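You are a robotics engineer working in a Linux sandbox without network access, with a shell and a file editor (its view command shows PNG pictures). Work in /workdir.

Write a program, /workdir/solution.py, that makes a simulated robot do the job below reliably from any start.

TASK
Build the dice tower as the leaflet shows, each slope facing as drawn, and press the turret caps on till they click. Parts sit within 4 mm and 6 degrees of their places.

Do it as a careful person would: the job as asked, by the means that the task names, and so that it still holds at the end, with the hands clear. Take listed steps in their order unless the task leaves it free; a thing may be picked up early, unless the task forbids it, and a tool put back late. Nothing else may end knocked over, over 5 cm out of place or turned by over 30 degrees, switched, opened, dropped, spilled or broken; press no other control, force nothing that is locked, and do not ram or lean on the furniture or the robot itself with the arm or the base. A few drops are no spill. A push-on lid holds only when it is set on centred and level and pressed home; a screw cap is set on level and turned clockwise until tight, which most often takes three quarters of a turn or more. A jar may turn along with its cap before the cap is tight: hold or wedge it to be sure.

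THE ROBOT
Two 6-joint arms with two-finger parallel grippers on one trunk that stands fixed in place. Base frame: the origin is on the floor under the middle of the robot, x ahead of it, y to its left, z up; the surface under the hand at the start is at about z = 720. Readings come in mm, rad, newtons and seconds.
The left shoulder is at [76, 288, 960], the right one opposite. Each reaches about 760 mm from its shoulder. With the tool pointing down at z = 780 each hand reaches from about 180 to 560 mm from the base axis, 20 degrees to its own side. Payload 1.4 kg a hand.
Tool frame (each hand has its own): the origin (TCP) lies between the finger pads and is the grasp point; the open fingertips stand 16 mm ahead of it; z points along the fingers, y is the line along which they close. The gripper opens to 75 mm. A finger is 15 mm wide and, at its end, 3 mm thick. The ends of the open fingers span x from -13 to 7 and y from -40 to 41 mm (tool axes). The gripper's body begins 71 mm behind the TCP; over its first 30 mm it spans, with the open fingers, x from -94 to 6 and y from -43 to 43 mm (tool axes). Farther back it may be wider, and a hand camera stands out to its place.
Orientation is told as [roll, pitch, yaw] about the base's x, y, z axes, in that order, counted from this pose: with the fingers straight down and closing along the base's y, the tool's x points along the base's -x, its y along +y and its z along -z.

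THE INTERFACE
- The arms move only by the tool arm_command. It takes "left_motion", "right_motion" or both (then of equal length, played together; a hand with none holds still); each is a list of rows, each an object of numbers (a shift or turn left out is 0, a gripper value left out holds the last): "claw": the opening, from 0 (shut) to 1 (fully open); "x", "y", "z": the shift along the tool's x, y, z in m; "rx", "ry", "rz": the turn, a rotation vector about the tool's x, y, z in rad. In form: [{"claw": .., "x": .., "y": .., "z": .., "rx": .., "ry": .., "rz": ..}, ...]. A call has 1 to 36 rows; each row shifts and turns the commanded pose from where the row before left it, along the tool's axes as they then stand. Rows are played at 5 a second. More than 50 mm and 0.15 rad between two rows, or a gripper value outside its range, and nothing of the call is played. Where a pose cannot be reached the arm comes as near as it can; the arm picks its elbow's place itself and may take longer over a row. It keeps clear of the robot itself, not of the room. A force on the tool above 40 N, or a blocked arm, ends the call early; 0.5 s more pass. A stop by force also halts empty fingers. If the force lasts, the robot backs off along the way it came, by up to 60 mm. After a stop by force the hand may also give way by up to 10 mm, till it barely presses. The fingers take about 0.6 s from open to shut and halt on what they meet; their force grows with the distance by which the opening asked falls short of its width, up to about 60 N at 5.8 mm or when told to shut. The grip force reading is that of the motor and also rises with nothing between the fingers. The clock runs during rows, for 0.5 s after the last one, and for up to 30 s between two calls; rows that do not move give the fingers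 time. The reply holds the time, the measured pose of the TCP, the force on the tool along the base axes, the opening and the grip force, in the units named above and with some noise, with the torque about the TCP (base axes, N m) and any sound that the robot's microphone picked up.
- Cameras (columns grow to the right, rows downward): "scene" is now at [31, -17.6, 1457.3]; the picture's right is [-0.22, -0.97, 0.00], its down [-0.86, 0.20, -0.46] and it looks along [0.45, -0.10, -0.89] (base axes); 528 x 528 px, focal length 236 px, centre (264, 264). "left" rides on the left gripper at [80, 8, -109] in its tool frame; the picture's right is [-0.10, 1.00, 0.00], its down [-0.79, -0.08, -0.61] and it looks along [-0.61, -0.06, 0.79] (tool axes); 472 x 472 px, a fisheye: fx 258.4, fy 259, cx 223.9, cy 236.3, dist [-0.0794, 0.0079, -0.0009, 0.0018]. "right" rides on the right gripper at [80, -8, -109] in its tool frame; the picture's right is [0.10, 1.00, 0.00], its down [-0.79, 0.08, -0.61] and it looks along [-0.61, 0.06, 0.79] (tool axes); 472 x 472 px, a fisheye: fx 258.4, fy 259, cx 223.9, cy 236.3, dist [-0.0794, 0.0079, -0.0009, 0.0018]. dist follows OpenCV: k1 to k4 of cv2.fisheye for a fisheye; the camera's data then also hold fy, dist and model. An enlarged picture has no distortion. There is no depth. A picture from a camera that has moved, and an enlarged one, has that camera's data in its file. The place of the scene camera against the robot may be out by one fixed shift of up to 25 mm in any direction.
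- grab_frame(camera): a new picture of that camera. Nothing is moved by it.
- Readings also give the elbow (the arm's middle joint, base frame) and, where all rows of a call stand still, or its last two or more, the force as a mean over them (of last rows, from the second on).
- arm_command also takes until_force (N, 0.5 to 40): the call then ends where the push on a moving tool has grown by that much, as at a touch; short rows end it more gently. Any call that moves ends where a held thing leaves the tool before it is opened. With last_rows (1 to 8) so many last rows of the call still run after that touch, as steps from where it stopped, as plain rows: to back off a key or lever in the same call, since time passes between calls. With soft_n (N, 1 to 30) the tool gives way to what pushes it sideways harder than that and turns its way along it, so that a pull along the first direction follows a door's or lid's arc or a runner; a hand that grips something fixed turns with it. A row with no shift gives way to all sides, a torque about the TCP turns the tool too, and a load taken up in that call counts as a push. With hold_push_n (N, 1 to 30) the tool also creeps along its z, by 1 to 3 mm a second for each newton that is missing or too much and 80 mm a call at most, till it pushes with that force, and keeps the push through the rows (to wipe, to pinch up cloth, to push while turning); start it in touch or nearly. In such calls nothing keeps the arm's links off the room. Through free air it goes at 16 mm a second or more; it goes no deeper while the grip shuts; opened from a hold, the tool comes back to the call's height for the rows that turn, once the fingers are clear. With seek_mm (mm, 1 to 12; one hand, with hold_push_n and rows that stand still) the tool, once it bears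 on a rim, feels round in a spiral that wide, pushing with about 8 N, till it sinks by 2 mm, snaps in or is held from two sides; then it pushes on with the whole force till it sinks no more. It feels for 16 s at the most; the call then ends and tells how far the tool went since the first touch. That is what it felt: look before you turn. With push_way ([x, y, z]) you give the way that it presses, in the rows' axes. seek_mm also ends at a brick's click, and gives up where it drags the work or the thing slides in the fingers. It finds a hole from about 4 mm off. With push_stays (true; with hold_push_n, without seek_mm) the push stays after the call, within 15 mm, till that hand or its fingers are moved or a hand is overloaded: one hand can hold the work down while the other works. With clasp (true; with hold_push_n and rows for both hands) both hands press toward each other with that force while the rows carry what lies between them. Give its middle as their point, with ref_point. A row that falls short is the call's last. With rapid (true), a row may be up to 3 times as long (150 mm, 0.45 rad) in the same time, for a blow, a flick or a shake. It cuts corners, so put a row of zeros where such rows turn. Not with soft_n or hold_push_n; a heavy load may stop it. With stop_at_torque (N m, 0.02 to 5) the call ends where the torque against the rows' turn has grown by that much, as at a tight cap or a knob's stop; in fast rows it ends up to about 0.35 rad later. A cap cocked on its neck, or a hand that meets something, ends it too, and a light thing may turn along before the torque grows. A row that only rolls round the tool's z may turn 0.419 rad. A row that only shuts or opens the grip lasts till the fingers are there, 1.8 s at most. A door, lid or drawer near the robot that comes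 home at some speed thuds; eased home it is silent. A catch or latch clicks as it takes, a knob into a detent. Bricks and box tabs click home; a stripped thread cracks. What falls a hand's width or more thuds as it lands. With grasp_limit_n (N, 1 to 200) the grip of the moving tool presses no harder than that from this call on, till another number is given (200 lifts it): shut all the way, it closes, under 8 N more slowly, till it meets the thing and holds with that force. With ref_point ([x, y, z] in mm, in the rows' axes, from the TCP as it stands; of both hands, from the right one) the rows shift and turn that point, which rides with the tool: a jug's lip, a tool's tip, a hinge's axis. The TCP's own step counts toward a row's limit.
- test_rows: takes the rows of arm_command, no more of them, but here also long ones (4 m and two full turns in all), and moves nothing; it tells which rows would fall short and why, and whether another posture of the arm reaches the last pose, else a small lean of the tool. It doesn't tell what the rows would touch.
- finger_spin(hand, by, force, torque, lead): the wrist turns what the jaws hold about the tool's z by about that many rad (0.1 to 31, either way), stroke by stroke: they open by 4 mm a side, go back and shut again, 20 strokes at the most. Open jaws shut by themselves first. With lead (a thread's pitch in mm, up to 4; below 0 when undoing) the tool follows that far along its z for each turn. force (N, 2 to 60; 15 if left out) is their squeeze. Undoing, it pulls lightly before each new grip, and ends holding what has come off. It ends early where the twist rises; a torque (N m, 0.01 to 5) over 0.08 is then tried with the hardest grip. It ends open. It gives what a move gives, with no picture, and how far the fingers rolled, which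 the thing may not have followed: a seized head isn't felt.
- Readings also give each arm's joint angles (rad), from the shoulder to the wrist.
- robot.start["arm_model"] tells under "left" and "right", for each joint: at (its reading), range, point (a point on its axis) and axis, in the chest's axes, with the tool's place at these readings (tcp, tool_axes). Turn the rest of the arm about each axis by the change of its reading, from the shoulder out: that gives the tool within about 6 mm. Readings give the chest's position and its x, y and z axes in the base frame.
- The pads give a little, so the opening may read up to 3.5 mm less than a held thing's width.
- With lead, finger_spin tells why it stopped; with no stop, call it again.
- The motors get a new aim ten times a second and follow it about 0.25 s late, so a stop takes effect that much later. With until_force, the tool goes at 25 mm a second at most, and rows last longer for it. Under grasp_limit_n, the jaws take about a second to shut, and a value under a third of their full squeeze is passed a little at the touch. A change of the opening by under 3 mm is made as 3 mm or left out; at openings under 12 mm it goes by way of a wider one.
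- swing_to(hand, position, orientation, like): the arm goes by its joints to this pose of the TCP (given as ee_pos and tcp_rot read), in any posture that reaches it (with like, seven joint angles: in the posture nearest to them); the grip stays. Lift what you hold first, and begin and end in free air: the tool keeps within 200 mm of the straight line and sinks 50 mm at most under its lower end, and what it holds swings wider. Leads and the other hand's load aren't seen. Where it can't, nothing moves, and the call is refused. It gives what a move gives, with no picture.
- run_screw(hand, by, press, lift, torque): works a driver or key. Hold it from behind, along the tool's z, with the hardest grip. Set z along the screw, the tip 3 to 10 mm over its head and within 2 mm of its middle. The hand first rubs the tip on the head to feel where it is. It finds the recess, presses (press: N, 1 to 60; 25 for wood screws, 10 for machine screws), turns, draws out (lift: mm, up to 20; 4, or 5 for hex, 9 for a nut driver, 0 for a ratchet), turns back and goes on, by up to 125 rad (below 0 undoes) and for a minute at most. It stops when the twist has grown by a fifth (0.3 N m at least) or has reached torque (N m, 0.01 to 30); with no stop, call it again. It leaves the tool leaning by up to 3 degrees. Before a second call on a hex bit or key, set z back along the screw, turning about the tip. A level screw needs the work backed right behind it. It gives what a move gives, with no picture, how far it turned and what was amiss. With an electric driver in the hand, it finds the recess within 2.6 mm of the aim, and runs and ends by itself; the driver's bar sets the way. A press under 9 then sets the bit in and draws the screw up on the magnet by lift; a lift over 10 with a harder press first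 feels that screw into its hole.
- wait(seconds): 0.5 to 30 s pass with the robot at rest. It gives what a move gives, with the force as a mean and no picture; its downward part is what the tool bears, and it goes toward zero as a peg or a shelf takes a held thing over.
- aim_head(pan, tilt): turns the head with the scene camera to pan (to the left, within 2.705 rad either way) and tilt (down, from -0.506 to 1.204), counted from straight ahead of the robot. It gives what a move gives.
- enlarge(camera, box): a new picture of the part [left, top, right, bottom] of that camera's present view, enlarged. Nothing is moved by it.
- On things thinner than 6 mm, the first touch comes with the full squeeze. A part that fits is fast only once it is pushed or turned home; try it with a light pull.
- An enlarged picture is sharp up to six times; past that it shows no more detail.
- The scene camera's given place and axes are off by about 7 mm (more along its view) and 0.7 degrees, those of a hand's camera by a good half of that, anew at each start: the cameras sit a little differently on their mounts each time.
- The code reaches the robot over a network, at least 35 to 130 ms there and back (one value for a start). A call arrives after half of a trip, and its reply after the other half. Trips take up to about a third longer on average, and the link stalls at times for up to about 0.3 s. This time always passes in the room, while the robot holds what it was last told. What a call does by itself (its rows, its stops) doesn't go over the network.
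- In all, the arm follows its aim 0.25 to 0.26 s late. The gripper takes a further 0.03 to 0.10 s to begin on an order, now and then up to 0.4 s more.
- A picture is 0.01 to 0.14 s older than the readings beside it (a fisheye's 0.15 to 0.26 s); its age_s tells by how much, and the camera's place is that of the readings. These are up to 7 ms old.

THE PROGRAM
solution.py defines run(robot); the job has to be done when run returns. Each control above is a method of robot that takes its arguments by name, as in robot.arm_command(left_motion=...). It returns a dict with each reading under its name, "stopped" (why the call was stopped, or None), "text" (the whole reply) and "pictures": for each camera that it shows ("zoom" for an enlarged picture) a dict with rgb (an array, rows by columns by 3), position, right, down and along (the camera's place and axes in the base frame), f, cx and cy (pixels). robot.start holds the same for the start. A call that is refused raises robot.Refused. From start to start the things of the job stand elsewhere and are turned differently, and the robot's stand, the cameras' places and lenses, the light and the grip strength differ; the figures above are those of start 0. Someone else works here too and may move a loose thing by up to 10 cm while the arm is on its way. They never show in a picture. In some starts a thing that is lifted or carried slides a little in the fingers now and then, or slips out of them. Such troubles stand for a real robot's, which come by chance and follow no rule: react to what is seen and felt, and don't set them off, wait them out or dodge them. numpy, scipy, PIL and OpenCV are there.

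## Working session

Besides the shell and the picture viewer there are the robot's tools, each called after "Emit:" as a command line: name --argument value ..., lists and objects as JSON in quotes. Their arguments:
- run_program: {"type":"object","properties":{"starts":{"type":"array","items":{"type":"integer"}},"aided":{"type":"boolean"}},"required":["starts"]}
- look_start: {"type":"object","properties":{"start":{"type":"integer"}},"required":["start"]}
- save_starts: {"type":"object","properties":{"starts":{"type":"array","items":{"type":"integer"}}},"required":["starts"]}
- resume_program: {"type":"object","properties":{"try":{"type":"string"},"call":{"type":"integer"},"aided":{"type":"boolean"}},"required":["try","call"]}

Start 0 reads:
time: 0.0
left_ee_pos: [321.4, 79.8, 944.2]
left_tcp_rot: [-0.014, 0.004, -0.012]
left_contact_force: [-0.3, -0.5, 0.1]
left_wrist_torque: [-0.03, 0.01, 0.0]
left_finger_gap: 75.0
left_gripper_force: 0.1
left_joint angles: [0.62, 0.405, 0.0, 1.478, 1.253, 1.557, 0.607]
left_elbow: [161.0, 228.0, 1203.0]
right_ee_pos: [269.6, -575.3, 945.1]
right_tcp_rot: [-0.01, -0.002, -0.012]
right_contact_force: [0.6, 0.1, 0.1]
right_wrist_torque: [-0.03, 0.02, 0.0]
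right_finger_gap: 75.0
right_gripper_force: 0.1
right_joint angles: [-0.824, 0.393, 0.0, 1.491, 1.25, 1.576, -0.813]
right_elbow: [141.7, -389.0, 1204.1]
chest position: [-0.1, 0.1, 960.0]
chest axes: [[1.0, -0.0002, 0.0], [0.0002, 1.0, 0.0], [0.0, 0.0, 1.0]]
head pan, tilt: [-0.223, 1.091]
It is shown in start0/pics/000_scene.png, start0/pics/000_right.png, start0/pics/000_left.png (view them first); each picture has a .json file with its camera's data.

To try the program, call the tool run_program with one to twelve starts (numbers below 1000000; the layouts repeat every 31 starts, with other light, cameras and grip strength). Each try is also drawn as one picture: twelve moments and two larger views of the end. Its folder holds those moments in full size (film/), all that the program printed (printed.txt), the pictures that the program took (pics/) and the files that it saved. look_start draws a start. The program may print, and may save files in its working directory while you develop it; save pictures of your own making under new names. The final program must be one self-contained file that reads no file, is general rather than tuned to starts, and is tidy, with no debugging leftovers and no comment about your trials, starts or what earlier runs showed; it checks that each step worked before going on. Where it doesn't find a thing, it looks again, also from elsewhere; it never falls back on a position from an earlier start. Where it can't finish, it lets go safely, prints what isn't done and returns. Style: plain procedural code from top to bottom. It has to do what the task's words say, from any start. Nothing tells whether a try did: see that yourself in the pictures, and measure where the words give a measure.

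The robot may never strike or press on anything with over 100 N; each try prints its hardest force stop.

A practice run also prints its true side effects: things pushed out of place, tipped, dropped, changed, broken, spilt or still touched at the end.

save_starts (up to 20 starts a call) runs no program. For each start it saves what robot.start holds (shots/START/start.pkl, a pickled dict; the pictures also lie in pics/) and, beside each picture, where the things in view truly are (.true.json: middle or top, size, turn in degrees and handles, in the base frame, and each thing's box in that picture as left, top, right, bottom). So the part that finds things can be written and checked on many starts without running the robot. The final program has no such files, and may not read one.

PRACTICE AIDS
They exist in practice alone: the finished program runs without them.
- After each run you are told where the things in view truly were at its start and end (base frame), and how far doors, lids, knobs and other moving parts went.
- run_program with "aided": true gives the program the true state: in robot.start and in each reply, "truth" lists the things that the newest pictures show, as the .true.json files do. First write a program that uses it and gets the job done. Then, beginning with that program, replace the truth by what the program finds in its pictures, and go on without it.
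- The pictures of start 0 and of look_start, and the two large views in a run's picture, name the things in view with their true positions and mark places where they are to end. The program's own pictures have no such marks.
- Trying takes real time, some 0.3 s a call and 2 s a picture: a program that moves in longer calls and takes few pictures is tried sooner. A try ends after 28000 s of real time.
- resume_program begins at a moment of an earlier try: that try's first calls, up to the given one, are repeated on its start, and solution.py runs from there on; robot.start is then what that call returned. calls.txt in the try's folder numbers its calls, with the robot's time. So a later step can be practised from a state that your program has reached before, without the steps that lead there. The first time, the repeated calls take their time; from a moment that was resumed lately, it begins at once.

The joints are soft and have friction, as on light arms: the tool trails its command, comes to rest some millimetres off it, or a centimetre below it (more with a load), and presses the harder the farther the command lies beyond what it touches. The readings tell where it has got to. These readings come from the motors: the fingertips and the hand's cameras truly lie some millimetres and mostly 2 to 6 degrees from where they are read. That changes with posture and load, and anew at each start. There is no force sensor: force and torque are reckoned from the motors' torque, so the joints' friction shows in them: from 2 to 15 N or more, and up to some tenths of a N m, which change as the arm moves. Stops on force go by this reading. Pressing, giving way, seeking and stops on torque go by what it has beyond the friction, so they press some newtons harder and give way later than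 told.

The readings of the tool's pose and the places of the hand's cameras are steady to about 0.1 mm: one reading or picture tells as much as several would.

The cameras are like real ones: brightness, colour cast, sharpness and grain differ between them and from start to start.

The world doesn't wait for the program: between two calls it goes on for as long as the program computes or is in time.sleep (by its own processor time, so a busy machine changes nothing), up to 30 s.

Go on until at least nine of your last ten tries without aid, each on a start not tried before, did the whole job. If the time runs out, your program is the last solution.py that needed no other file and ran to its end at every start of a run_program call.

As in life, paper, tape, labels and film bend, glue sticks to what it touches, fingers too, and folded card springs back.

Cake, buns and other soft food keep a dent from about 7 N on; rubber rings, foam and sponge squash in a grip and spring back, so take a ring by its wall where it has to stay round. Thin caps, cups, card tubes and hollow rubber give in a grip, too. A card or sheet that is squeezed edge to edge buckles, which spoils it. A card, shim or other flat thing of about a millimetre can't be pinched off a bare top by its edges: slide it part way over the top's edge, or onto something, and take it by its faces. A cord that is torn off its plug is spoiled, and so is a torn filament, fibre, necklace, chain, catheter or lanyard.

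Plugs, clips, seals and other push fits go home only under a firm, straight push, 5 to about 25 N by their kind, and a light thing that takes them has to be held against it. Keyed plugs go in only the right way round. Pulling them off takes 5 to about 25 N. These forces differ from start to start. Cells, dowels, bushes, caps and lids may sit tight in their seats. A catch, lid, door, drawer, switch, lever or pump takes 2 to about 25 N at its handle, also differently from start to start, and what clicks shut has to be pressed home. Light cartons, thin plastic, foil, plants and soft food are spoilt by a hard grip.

```bash
cd /workdir; ls -laR . | head -50; for f in start0/pics/*.json; do echo $f; cat $f; echo; done; nproc; free -g; python3 -V
```

```text
.:
total 16
drwxr-xr-x  4 agent agent 4096 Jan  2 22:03 .
drwxr-xr-x 22 root  root  4096 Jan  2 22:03 ..
drwxr-xr-x  2 agent agent 4096 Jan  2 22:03 pics
drwxr-xr-x  3 agent agent 4096 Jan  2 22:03 start0

./pics:
total 8
drwxr-xr-x 2 agent agent 4096 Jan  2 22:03 .
drwxr-xr-x 4 agent agent 4096 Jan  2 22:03 ..

./start0:
total 12
drwxr-xr-x 3 agent agent 4096 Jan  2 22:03 .
drwxr-xr-x 4 agent agent 4096 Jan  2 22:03 ..
drwxr-xr-x 2 agent agent 4096 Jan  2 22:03 pics

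./start0/pics:
total 1112
drwxr-xr-x 2 agent agent   4096 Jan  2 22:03 .
drwxr-xr-x 3 agent agent   4096 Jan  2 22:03 ..
-rw-r--r-- 1 agent agent    271 Jan  1  1970 000_left.json
-rw-r--r-- 1 agent agent 346097 Jan  1  1970 000_left.png
-rw-r--r-- 1 agent agent    272 Jan  1  1970 000_right.json
-rw-r--r-- 1 agent agent 324250 Jan  1  1970 000_right.png
-rw-r--r-- 1 agent agent    196 Jan  1  1970 000_scene.json
-rw-r--r-- 1 agent agent 439951 Jan  1  1970 000_scene.png
start0/pics/000_left.json
{"position": [241.1, 90.6, 1055.0], "right": [0.11, 0.9938, -0.014], "down": [0.7888, -0.0787, 0.6096], "along": [0.6048, -0.0781, -0.7925], "f": 258.4, "cx": 223.9, "cy": 236.3, "fy": 259.0, "dist": [-0.0794, 0.0079, -0.0009, 0.0018], "model": "fisheye", "age_s": 0.211}
start0/pics/000_right.json
{"position": [189.7, -581.3, 1054.7], "right": [-0.0858, 0.9963, -0.011], "down": [0.787, 0.0745, 0.6125], "along": [0.611, 0.0439, -0.7904], "f": 258.4, "cx": 223.9, "cy": 236.3, "fy": 259.0, "dist": [-0.0794, 0.0079, -0.0009, 0.0018], "model": "fisheye", "age_s": 0.206}
start0/pics/000_scene.json
{"position": [31.0, -17.6, 1457.3], "right": [-0.2226, -0.9749, 0.0], "down": [-0.8649, 0.1975, -0.4614], "along": [0.4499, -0.1027, -0.8872], "f": 236.5, "cx": 264.0, "cy": 264.0, "age_s": 0.034}
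2
               total        used        free      shared  buff/cache   available
Mem:               3           0           3           0           0           3
Swap:              0           0           0
Python 3.13.15
```

View /workdir/start0/pics/000_scene.png

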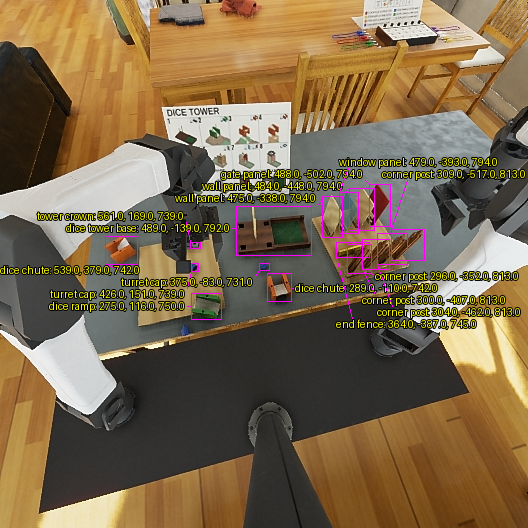

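View /workdir/start0/pics/000_left.png

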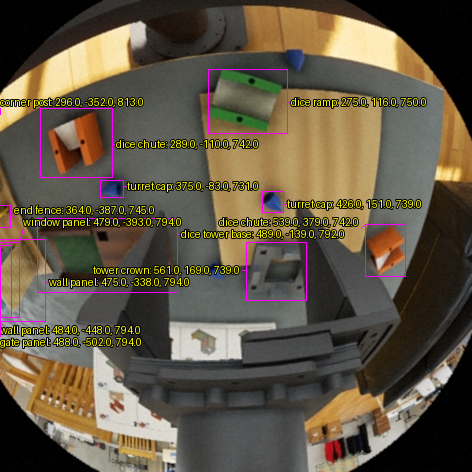

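View /workdir/start0/pics/000_right.png

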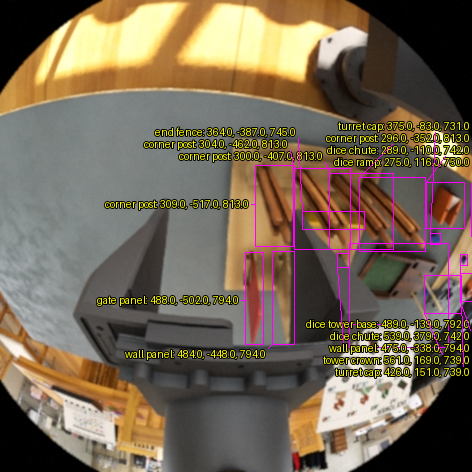

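Emit:
save_starts --starts '[0,1,2,3,4,5,6,7,8,9,10,11,12,13,14,15,16,17,18,19]'

```text
shots/0: start.pkl, pics/000_scene.true.json, pics/000_right.true.json, pics/000_left.true.json
shots/1: start.pkl, pics/000_scene.true.json, pics/000_right.true.json, pics/000_left.true.json
shots/2: start.pkl, pics/000_scene.true.json, pics/000_right.true.json, pics/000_left.true.json
shots/3: start.pkl, pics/000_scene.true.json, pics/000_right.true.json, pics/000_left.true.json
shots/4: start.pkl, pics/000_scene.true.json, pics/000_right.true.json, pics/000_left.true.json
shots/5: start.pkl, pics/000_scene.true.json, pics/000_right.true.json, pics/000_left.true.json
shots/6: start.pkl, pics/000_scene.true.json, pics/000_right.true.json, pics/000_left.true.json
shots/7: start.pkl, pics/000_scene.true.json, pics/000_right.true.json, pics/000_left.true.json
shots/8: start.pkl, pics/000_scene.true.json, pics/000_right.true.json, pics/000_left.true.json
shots/9: start.pkl, pics/000_scene.true.json, pics/000_right.true.json, pics/000_left.true.json
shots/10: start.pkl, pics/000_scene.true.json, pics/000_right.true.json, pics/000_left.true.json
shots/11: start.pkl, pics/000_scene.true.json, pics/000_right.true.json, pics/000_left.true.json
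shots/12: start.pkl, pics/000_scene.true.json, pics/000_right.true.json, pics/000_left.true.json
shots/13: start.pkl, pics/000_scene.true.json, pics/000_right.true.json, pics/000_left.true.json
shots/14: start.pkl, pics/000_scene.true.json, pics/000_right.true.json, pics/000_left.true.json
shots/15: start.pkl, pics/000_scene.true.json, pics/000_right.true.json, pics/000_left.true.json
shots/16: start.pkl, pics/000_scene.true.json, pics/000_right.true.json, pics/000_left.true.json
shots/17: start.pkl, pics/000_scene.true.json, pics/000_right.true.json, pics/000_left.true.json
shots/18: start.pkl, pics/000_scene.true.json, pics/000_right.true.json, pics/000_left.true.json
shots/19: start.pkl, pics/000_scene.true.json, pics/000_right.true.json, pics/000_left.true.json
```

Emit:
look_start --start 1

```text
time: 0.0
left_ee_pos: [319.2, 89.2, 944.7]
left_tcp_rot: [-0.014, 0.0, -0.012]
left_contact_force: [0.0, 0.3, 0.3]
left_wrist_torque: [-0.01, 0.0, 0.0]
left_finger_gap: 75.0
left_gripper_force: 0.2
left_joint angles: [0.602, 0.374, 0.0, 1.52, 1.239, 1.559, 0.592]
left_elbow: [156.1, 233.9, 1206.0]
right_ee_pos: [230.9, -501.9, 966.6]
right_tcp_rot: [0.0, 0.0, -0.009]
right_contact_force: [0.0, 0.3, -0.7]
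right_wrist_torque: [-0.02, 0.0, -0.01]
right_finger_gap: 75.0
right_gripper_force: 0.0
right_joint angles: [-0.754, 0.089, 0.0, 1.785, 1.267, 1.571, -0.745]
right_elbow: [92.0, -330.0, 1223.0]
chest position: [-0.2, -0.2, 960.0]
chest axes: [[1.0, 0.0, 0.0], [0.0, 1.0, 0.0], [0.0, 0.0, 1.0]]
head pan, tilt: [-0.209, 0.918]
pictures: runs/002_start1/pics/000_scene.png, runs/002_start1/pics/000_right.png, runs/002_start1/pics/000_left.png
```

```bash
cd /workdir; ls -R shots/0 runs; cat shots/0/pics/000_scene.true.json; python3 -c "
import pickle
d=pickle.load(open('shots/0/start.pkl','rb'))
for k,v in d.items():
    if k=='pictures':
        for c,p in v.items(): print(c,{a:(b if a!='rgb' else b.shape) for a,b in p.items()})
    else: print(k,repr(v))
"; pip list 2>/dev/null
```

```text
runs:
002_start1

runs/002_start1:
pics

runs/002_start1/pics:
000_left.json
000_left.png
000_right.json
000_right.png
000_scene.json
000_scene.png

shots/0:
pics
start.pkl

shots/0/pics:
000_left.json
000_left.png
000_left.true.json
000_right.json
000_right.png
000_right.true.json
000_scene.json
000_scene.png
000_scene.true.json
{"time_s": 0.0, "things": [{"name": "dice tower base", "centre": [489.0, -139.0, 792.0], "size": [248.0, 124.0, 145.0], "yaw": -96.0, "tilt": 0, "foot_top_z": [720.0, 865.0], "box": [236, 206, 311, 255]}, {"name": "dice ramp", "centre": [275.0, 116.0, 750.0], "size": [66.0, 58.0, 44.0], "yaw": -111.0, "tilt": 0, "foot_top_z": [728.0, 772.0], "box": [191, 293, 221, 319]}, {"name": "dice chute", "centre": [539.0, 379.0, 742.0], "size": [66.0, 58.0, 44.0], "yaw": 117.0, "tilt": 0, "foot_top_z": [720.0, 764.0], "box": [105, 236, 137, 264]}, {"name": "dice chute", "centre": [289.0, -110.0, 742.0], "size": [66.0, 58.0, 44.0], "yaw": 1.0, "tilt": 0, "foot_top_z": [720.0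, 764.0], "box": [267, 273, 291, 301]}, {"name": "corner post", "centre": [296.0, -352.0, 813.0], "size": [18.0, 18.0, 171.0], "yaw": -85.0, "tilt": 0, "foot_top_z": [728.0, 899.0], "box": [347, 244, 371, 273]}, {"name": "corner post", "centre": [300.0, -407.0, 813.0], "size": [18.0, 18.0, 171.0], "yaw": -85.0, "tilt": 0, "foot_top_z": [728.0, 899.0], "box": [362, 239, 389, 269]}, {"name": "corner post", "centre": [304.0, -462.0, 813.0], "size": [18.0, 18.0, 171.0], "yaw": -85.0, "tilt": 0, "foot_top_z": [728.0, 899.0], "box": [377, 233, 407, 264]}, {"name": "corner post", "centre": [309.0, -517.0, 813.0], "size": [18.0, 18.0, 171.0], "yaw": -85.0, "tilt": 0, "foot_top_z": [728.0, 899.0], "box": [391, 229, 424, 260]}, {"name": "wall panel", "centre": [475.0, -338.0, 794.0], "size": [80.0, 4.0, 133.0], "yaw": 5.0, "tilt": 0, "foot_top_z": [728.0, 861.0], "box": [322, 196, 342, 237]}, {"name": "wall panel", "centre": [484.0, -448.0, 794.0], "size": [80.0, 4.0, 133.0], "yaw": 5.0, "tilt": 0, "foot_top_z": [728.0, 861.0], "box": [349, 188, 374, 230]}, {"name": "gate panel", "centre": [488.0, -502.0, 794.0], "size": [80.0, 4.0, 133.0], "yaw": 5.0, "tilt": 0, "foot_top_z": [728.0, 861.0], "box": [369, 184, 390, 226]}, {"name": "window panel", "centre": [479.0, -393.0, 794.0], "size": [80.0, 4.0, 133.0], "yaw": 5.0, "tilt": 0, "foot_top_z": [728.0, 861.0], "box": [339, 192, 358, 233]}, {"name": "tower crown", "centre": [561.0, 169.0, 739.0], "size": [116.0, 116.0, 26.0], "yaw": 80.0, "tilt": 6, "foot_top_z": [720.0, 759.0], "box": [190, 242, 200, 248]}, {"name": "end fence", "centre": [364.0, -387.0, 745.0], "size": [113.0, 6.0, 34.0], "yaw": -85.0, "tilt": 0, "foot_top_z": [728.0, 762.0], "box": [336, 242, 369, 257]}, {"name": "turret cap", "centre": [375.0, -83.0, 731.0], "size":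 [22.0, 22.0, 31.0], "yaw": 178.0, "tilt": 90, "foot_top_z": [717.0, 744.0], "box": [259, 263, 269, 270]}, {"name": "turret cap", "centre": [426.0, 151.0, 739.0], "size": [22.0, 22.0, 31.0], "yaw": 17.0, "tilt": 90, "foot_top_z": [728.0, 750.0], "box": [191, 263, 198, 271]}]}stopped None
text 'time: 0.0\nleft_ee_pos: [321.4, 79.8, 944.2]\nleft_tcp_rot: [-0.014, 0.004, -0.012]\nleft_contact_force: [-0.3, -0.5, 0.1]\nleft_wrist_torque: [-0.03, 0.01, 0.0]\nleft_finger_gap: 75.0\nleft_gripper_force: 0.1\nleft_joint angles: [0.62, 0.405, 0.0, 1.478, 1.253, 1.557, 0.607]\nleft_elbow: [161.0, 228.0, 1203.0]\nright_ee_pos: [269.6, -575.3, 945.1]\nright_tcp_rot: [-0.01, -0.002, -0.012]\nright_contact_force: [0.6, 0.1, 0.1]\nright_wrist_torque: [-0.03, 0.02, 0.0]\nright_finger_gap: 75.0\nright_gripper_force: 0.1\nright_joint angles: [-0.824, 0.393, 0.0, 1.491, 1.25, 1.576, -0.813]\nright_elbow: [141.7, -389.0, 1204.1]\nchest position: [-0.1, 0.1, 960.0]\nchest axes: [[1.0, -0.0002, 0.0], [0.0002, 1.0, 0.0], [0.0, 0.0, 1.0]]\nhead pan, tilt: [-0.223, 1.091]'
time 0.0
left_ee_pos [321.4, 79.8, 944.2]
left_tcp_rot [-0.014, 0.004, -0.012]
left_contact_force [-0.3, -0.5, 0.1]
left_wrist_torque [-0.03, 0.01, 0.0]
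left_finger_gap 75.0
left_gripper_force 0.1
left_joint angles [0.62, 0.405, 0.0, 1.478, 1.253, 1.557, 0.607]
left_elbow [161.0, 228.0, 1203.0]
right_ee_pos [269.6, -575.3, 945.1]
right_tcp_rot [-0.01, -0.002, -0.012]
right_contact_force [0.6, 0.1, 0.1]
right_wrist_torque [-0.03, 0.02, 0.0]
right_finger_gap 75.0
right_gripper_force 0.1
right_joint angles [-0.824, 0.393, 0.0, 1.491, 1.25, 1.576, -0.813]
right_elbow [141.7, -389.0, 1204.1]
chest position [-0.1, 0.1, 960.0]
chest axes [[1.0, -0.0002, 0.0], [0.0002, 1.0, 0.0], [0.0, 0.0, 1.0]]
head pan, tilt [-0.223, 1.091]
scene {'position': array([  31. ,  -17.6, 1457.3]), 'right': array([-0.2226, -0.9749,  0.    ]), 'down': array([-0.8649,  0.1975, -0.4614]), 'along': array([ 0.4499, -0.1027, -0.8872]), 'f': 236.5, 'cx': 264.0, 'cy': 264.0, 'age_s': 0.034, 'rgb': (528, 528, 3)}
right {'position': array([ 189.7, -581.3, 1054.7]), 'right': array([-0.0858,  0.9963, -0.011 ]), 'down': array([0.787 , 0.0745, 0.6125]), 'along': array([ 0.611 ,  0.0439, -0.7904]), 'f': 258.4, 'cx': 223.9, 'cy': 236.3, 'fy': 259.0, 'dist': array([-0.0794,  0.0079, -0.0009,  0.0018]), 'model': 'fisheye', 'age_s': 0.206, 'rgb': (472, 472, 3)}
left {'position': array([ 241.1,   90.6, 1055. ]), 'right': array([ 0.11  ,  0.9938, -0.014 ]), 'down': array([ 0.7888, -0.0787,  0.6096]), 'along': array([ 0.6048, -0.0781, -0.7925]), 'f': 258.4, 'cx': 223.9, 'cy': 236.3, 'fy': 259.0, 'dist': array([-0.0794,  0.0079, -0.0009,  0.0018]), 'model': 'fisheye', 'age_s': 0.211, 'rgb': (472, 472, 3)}
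arm_model {'left': {'at': [0.62029, 0.40561, 0.0, 1.47794, 1.25402, 1.55753, 0.6079], 'range': [[-2.58309, 3.01942], [-1.53589, 2.05949], [0.0, 0.0], [0.03491, 3.05433], [-1.53589, 1.53589], [0.03491, 3.10669], [-2.05949, 2.05949]], 'point': [[60.0, 300.0, -40.9], [76.3, 288.4, 0.0], [76.3, 288.4, 0.0], [161.0, 227.8, 242.6], [365.7, 81.6, 224.3], [398.1, 58.5, 150.5], [365.8, 81.0, 115.0]], 'axis': [[0.0, 0.0, -1.0], [0.5812, 0.8137, 0.0], [0.0, 0.0, 0.0], [0.5812, 0.8137, 0.0], [0.5812, 0.8137, 0.0], [0.8137, -0.5812, 0.0041], [0.0044, 0.0132, 0.9999]], 'slides': [False, False, False, False, False, False, False], 'tcp': [321.3, 79.8, -15.8], 'tool_axes': [[-0.9999, 0.0124, 0.0042], [0.0124, 0.9998, -0.0133], [-0.0044, -0.0132, -0.9999]]}, 'right': {'at': [-0.82449, 0.39287, 0.0, 1.49069, 1.24913, 1.57673, -0.8128], 'range': [[-2.58309, 3.01942], [-1.53589, 2.05949], [0.0, 0.0], [0.03491, 3.05433], [-1.53589, 1.53589], [0.03491, 3.10669], [-2.05949, 2.05949]], 'point': [[60.0, -300.0, -40.9], [73.6, -314.7, 0.0], [73.6, -314.7, 0.0], [142.2, -388.9, 243.9], [313.0, -573.6, 225.6], [340.3, -603.1, 151.9], [313.5, -574.4, 116.3]], 'axis': [[0.0, 0.0, 1.0], [0.7342, 0.6789, 0.0], [0.0, 0.0, 0.0], [0.7342, 0.6789, 0.0], [0.7342, 0.6789, 0.0], [-0.6789, 0.7342, -0.0088], [0.0016, -0.0105, -0.9999]], 'slides': [False, False, False, False, False, False, False], 'tcp': [269.7, -575.3, -14.8], 'tool_axes': [[-0.9999, 0.0116, -0.0017], [0.0116, 0.9999, -0.0105], [0.0016, -0.0105, -0.9999]]}}
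```

View /workdir/runs/002_start1/pics/000_scene.png

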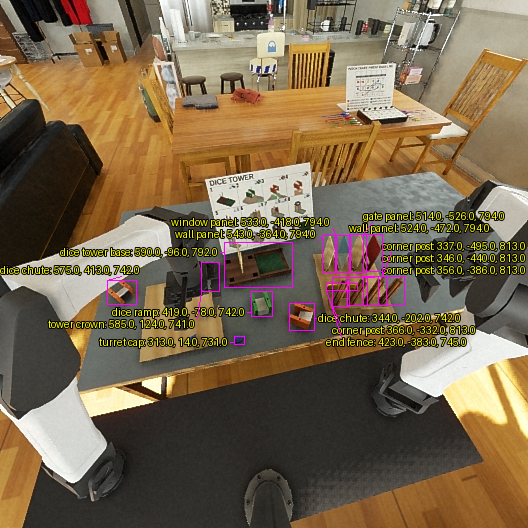

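```bash
cd /workdir; cat > solution.py <<'EOF'
import numpy as np, json
def run(robot):
    print(json.dumps(robot.start.get("truth")))
    r=robot.enlarge(camera="scene", box=[160,95,295,230])
    print(r.keys()); print(r["text"]); print({k:(v if k!='rgb' else v.shape) for k,v in r["pictures"]["zoom"].items()})
    robot.enlarge(camera="scene", box=[160,95,230,165])
    robot.enlarge(camera="scene", box=[225,95,295,165])
    robot.enlarge(camera="scene", box=[160,125,230,195])
    robot.enlarge(camera="scene", box=[225,125,295,195])
    robot.enlarge(camera="scene", box=[230,190,318,278])
    robot.enlarge(camera="scene", box=[305,170,425,290])
    robot.enlarge(camera="scene", box=[240,240,328,328])
    robot.enlarge(camera="scene", box=[150,250,238,338])
    r=robot.enlarge(camera="left", box=[180,40,320,180])
    print(r["text"]); print({k:(v if k!='rgb' else v.shape) for k,v in r["pictures"]["zoom"].items()})
    robot.enlarge(camera="left", box=[220,200,340,320])
    robot.enlarge(camera="left", box=[20,90,140,210])
EOF
```

```text
(no output)
```

Emit:
run_program --starts '[0]' --aided true

```text
start 0: the program ran to its end; ended at 1 s after 12 calls; force stops 0; side effects: none; picture: runs/003_start0/film.png
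truly, at the start (base frame, mm): dice tower base middle [489.0, -139.0, 792.0], turned -96.0 degrees; dice ramp middle [275.0, 116.0, 750.0], turned -111.0 degrees; dice chute middle [539.0, 379.0, 742.0], turned 117.0 degrees; dice chute middle [289.0, -110.0, 742.0], turned 1.0 degrees; corner post middle [296.0, -352.0, 813.0], turned -85.0 degrees; corner post middle [300.0, -407.0, 813.0], turned -85.0 degrees; corner post middle [304.0, -462.0, 813.0], turned -85.0 degrees; corner post middle [309.0, -517.0, 813.0], turned -85.0 degrees; wall panel middle [475.0, -338.0, 794.0], turned 5.0 degrees; wall panel middle [484.0, -448.0, 794.0], turned 5.0 degrees; gate panel middle [488.0, -502.0, 794.0], turned 5.0 degrees; window panel middle [479.0, -393.0, 794.0], turned 5.0 degrees; tower crown middle [561.0, 169.0, 739.0], turned 80.0 degrees; end fence middle [364.0, -387.0, 745.0], turned -85.0 degrees; turret cap middle [375.0, -83.0, 731.0], turned 178.0 degrees; turret cap middle [426.0, 151.0, 739.0], turned 17.0 degrees
truly, at the end (base frame, mm): dice tower base middle [489.0, -139.0, 792.0], turned -96.0 degrees; dice ramp middle [275.0, 116.0, 750.0], turned -111.0 degrees; dice chute middle [539.0, 379.0, 742.0], turned 117.0 degrees; dice chute middle [289.0, -110.0, 742.0], turned 1.0 degrees; corner post middle [296.0, -352.0, 813.0], turned -85.0 degrees; corner post middle [300.0, -407.0, 813.0], turned -85.0 degrees; corner post middle [304.0, -462.0, 813.0], turned -85.0 degrees; corner post middle [309.0, -517.0, 813.0], turned -85.0 degrees; wall panel middle [475.0, -338.0, 794.0], turned 5.0 degrees; wall panel middle [484.0, -448.0, 794.0], turned 5.0 degrees; gate panel middle [488.0, -502.0, 794.0], turned 5.0 degrees; window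 panel middle [479.0, -393.0, 794.0], turned 5.0 degrees; tower crown middle [561.0, 169.0, 739.0], turned 80.0 degrees; end fence middle [364.0, -387.0, 745.0], turned -85.0 degrees; turret cap middle [375.0, -83.0, 731.0], turned 178.0 degrees; turret cap middle [426.0, 151.0, 739.0], turned 17.0 degrees
.0, -110.0, 742.0], "size": [66.0, 58.0, 44.0], "yaw": 1.0, "tilt": 0, "foot_top_z": [720.0, 764.0]}, {"name": "corner post", "centre": [296.0, -352.0, 813.0], "size": [18.0, 18.0, 171.0], "yaw": -85.0, "tilt": 0, "foot_top_z": [728.0, 899.0]}, {"name": "corner post", "centre": [300.0, -407.0, 813.0], "size": [18.0, 18.0, 171.0], "yaw": -85.0, "tilt": 0, "foot_top_z": [728.0, 899.0]}, {"name": "corner post", "centre": [304.0, -462.0, 813.0], "size": [18.0, 18.0, 171.0], "yaw": -85.0, "tilt": 0, "foot_top_z": [728.0, 899.0]}, {"name": "corner post", "centre": [309.0, -517.0, 813.0], "size": [18.0, 18.0, 171.0], "yaw": -85.0, "tilt": 0, "foot_top_z": [728.0, 899.0]}, {"name": "wall panel", "centre": [475.0, -338.0, 794.0], "size": [80.0, 4.0, 133.0], "yaw": 5.0, "tilt": 0, "foot_top_z": [728.0, 861.0]}, {"name": "wall panel", "centre": [484.0, -448.0, 794.0], "size": [80.0, 4.0, 133.0], "yaw": 5.0, "tilt": 0, "foot_top_z": [728.0, 861.0]}, {"name": "gate panel", "centre": [488.0, -502.0, 794.0], "size": [80.0, 4.0, 133.0], "yaw": 5.0, "tilt": 0, "foot_top_z": [728.0, 861.0]}, {"name": "window panel", "centre": [479.0, -393.0, 794.0], "size": [80.0, 4.0, 133.0], "yaw": 5.0, "tilt": 0, "foot_top_z": [728.0, 861.0]}, {"name": "tower crown", "centre": [561.0, 169.0, 739.0], "size": [116.0, 116.0, 26.0], "yaw": 80.0, "tilt": 6, "foot_top_z": [720.0, 759.0]}, {"name": "end fence", "centre": [364.0, -387.0, 745.0], "size": [113.0, 6.0, 34.0], "yaw": -85.0, "tilt": 0, "foot_top_z":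 [728.0, 762.0]}, {"name": "turret cap", "centre": [375.0, -83.0, 731.0], "size": [22.0, 22.0, 31.0], "yaw": 178.0, "tilt": 90, "foot_top_z": [717.0, 744.0]}, {"name": "turret cap", "centre": [426.0, 151.0, 739.0], "size": [22.0, 22.0, 31.0], "yaw": 17.0, "tilt": 90, "foot_top_z": [728.0, 750.0]}]
dict_keys(['stopped', 'text', '3.91 times; it has an f, cx and cy of its own', 'truth', 'pictures'])
3.91 times; it has an f, cx and cy of its own
{'position': array([  31. ,  -17.6, 1457.3]), 'right': array([-0.2224, -0.975 ,  0.    ]), 'down': array([-0.865 ,  0.1973, -0.4614]), 'along': array([ 0.4499, -0.1026, -0.8872]), 'f': 924.9, 'cx': 406.8, 'cy': 661.0, 'age_s': 0.038, 'rgb': (528, 528, 3)}
2.03 times; it has an f, cx and cy of its own
{'position': array([ 241. ,   90.6, 1055. ]), 'right': array([ 0.1101,  0.9938, -0.0144]), 'down': array([ 0.7887, -0.0785,  0.6097]), 'along': array([ 0.6048, -0.0785, -0.7924]), 'f': 523.8, 'cx': 152.4, 'cy': 588.4, 'age_s': 0.227, 'rgb': (472, 472, 3)}
```

```bash
cd /workdir; ls -R runs/003_start0; cat runs/003_start0/calls.txt
```

```text
runs/003_start0:
calls.txt
film
film.png
pics
printed.txt
solution.py

runs/003_start0/film:
00_0s.png
01_0s.png
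02_0s.png
03_0s.png
04_0s.png
05_0s.png
06_1s.png
07_1s.png
08_1s.png
09_1s.png
10_1s.png
11_1s.png

runs/003_start0/pics:
000_left.json
000_left.png
000_right.json
000_right.png
000_scene.json
000_scene.png
001_zoom.json
001_zoom.png
002_zoom.json
002_zoom.png
003_zoom.json
003_zoom.png
004_zoom.json
004_zoom.png
005_zoom.json
005_zoom.png
006_zoom.json
006_zoom.png
007_zoom.json
007_zoom.png
008_zoom.json
008_zoom.png
009_zoom.json
009_zoom.png
010_zoom.json
010_zoom.png
011_zoom.json
011_zoom.png
012_zoom.json
012_zoom.png
1 0.1 s enlarge
2 0.2 s enlarge
3 0.3 s enlarge
4 0.4 s enlarge
5 0.5 s enlarge
6 0.6 s enlarge
7 0.7 s enlarge
8 0.8 s enlarge
9 0.9 s enlarge
10 1.0 s enlarge
11 1.1 s enlarge
12 1.2 s enlarge
```

View /workdir/runs/003_start0/film.png

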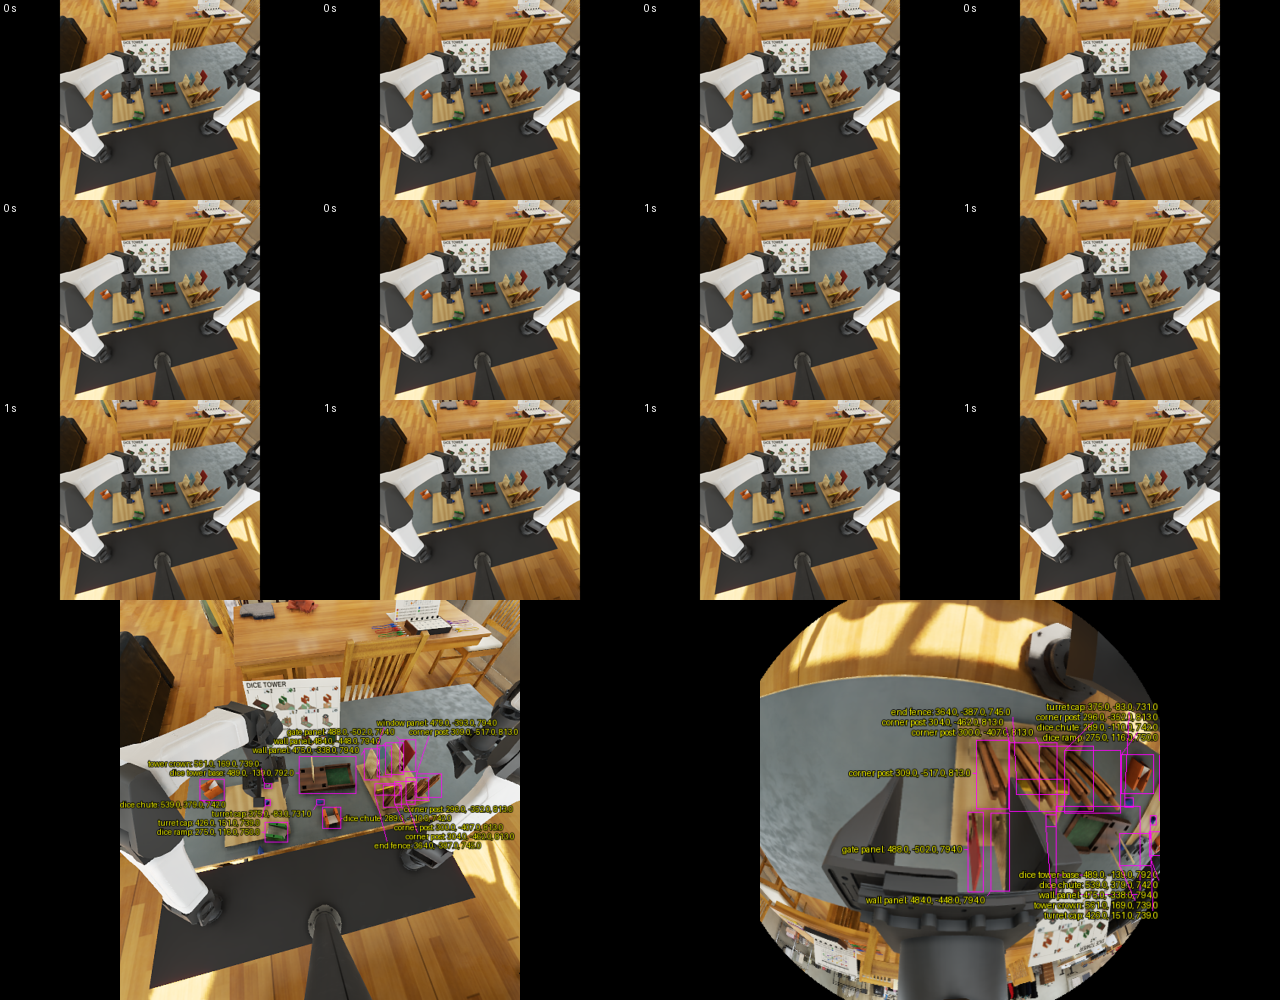

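```bash
cd /workdir; mkdir -p tools v; cat > tools/mont.py <<'EOF'
import sys, cv2, numpy as np
def mont(files, out, cols=2, size=None, label=True):
    ims=[]
    for f in files:
        im=cv2.imread(f) if isinstance(f,str) else f
        if size: im=cv2.resize(im,(size,int(size*im.shape[0]/im.shape[1])),interpolation=cv2.INTER_CUBIC if size>im.shape[1] else cv2.INTER_AREA)
        if label and isinstance(f,str):
            im=im.copy(); cv2.putText(im,'/'.join(f.split('/')[-3:]).replace('pics/',''),(3,12),0,0.4,(0,255,255),1)
        ims.append(im)
    h=max(i.shape[0] for i in ims); w=max(i.shape[1] for i in ims)
    rows=(len(ims)+cols-1)//cols
    M=np.zeros((rows*h,cols*w,3),np.uint8)
    for k,i in enumerate(ims):
        M[k//cols*h:k//cols*h+i.shape[0],k%cols*w:k%cols*w+i.shape[1]]=i
    cv2.imwrite(out,M)
if __name__=='__main__':
    mont(sys.argv[4:],sys.argv[1],int(sys.argv[2]),int(sys.argv[3]) or None)
EOF
python3 tools/mont.py v/a.png 1 1056 runs/003_start0/pics/001_zoom.png
python3 tools/mont.py v/b.png 2 0 runs/003_start0/pics/00[6-9]_zoom.png
```

```text
(no output)
```

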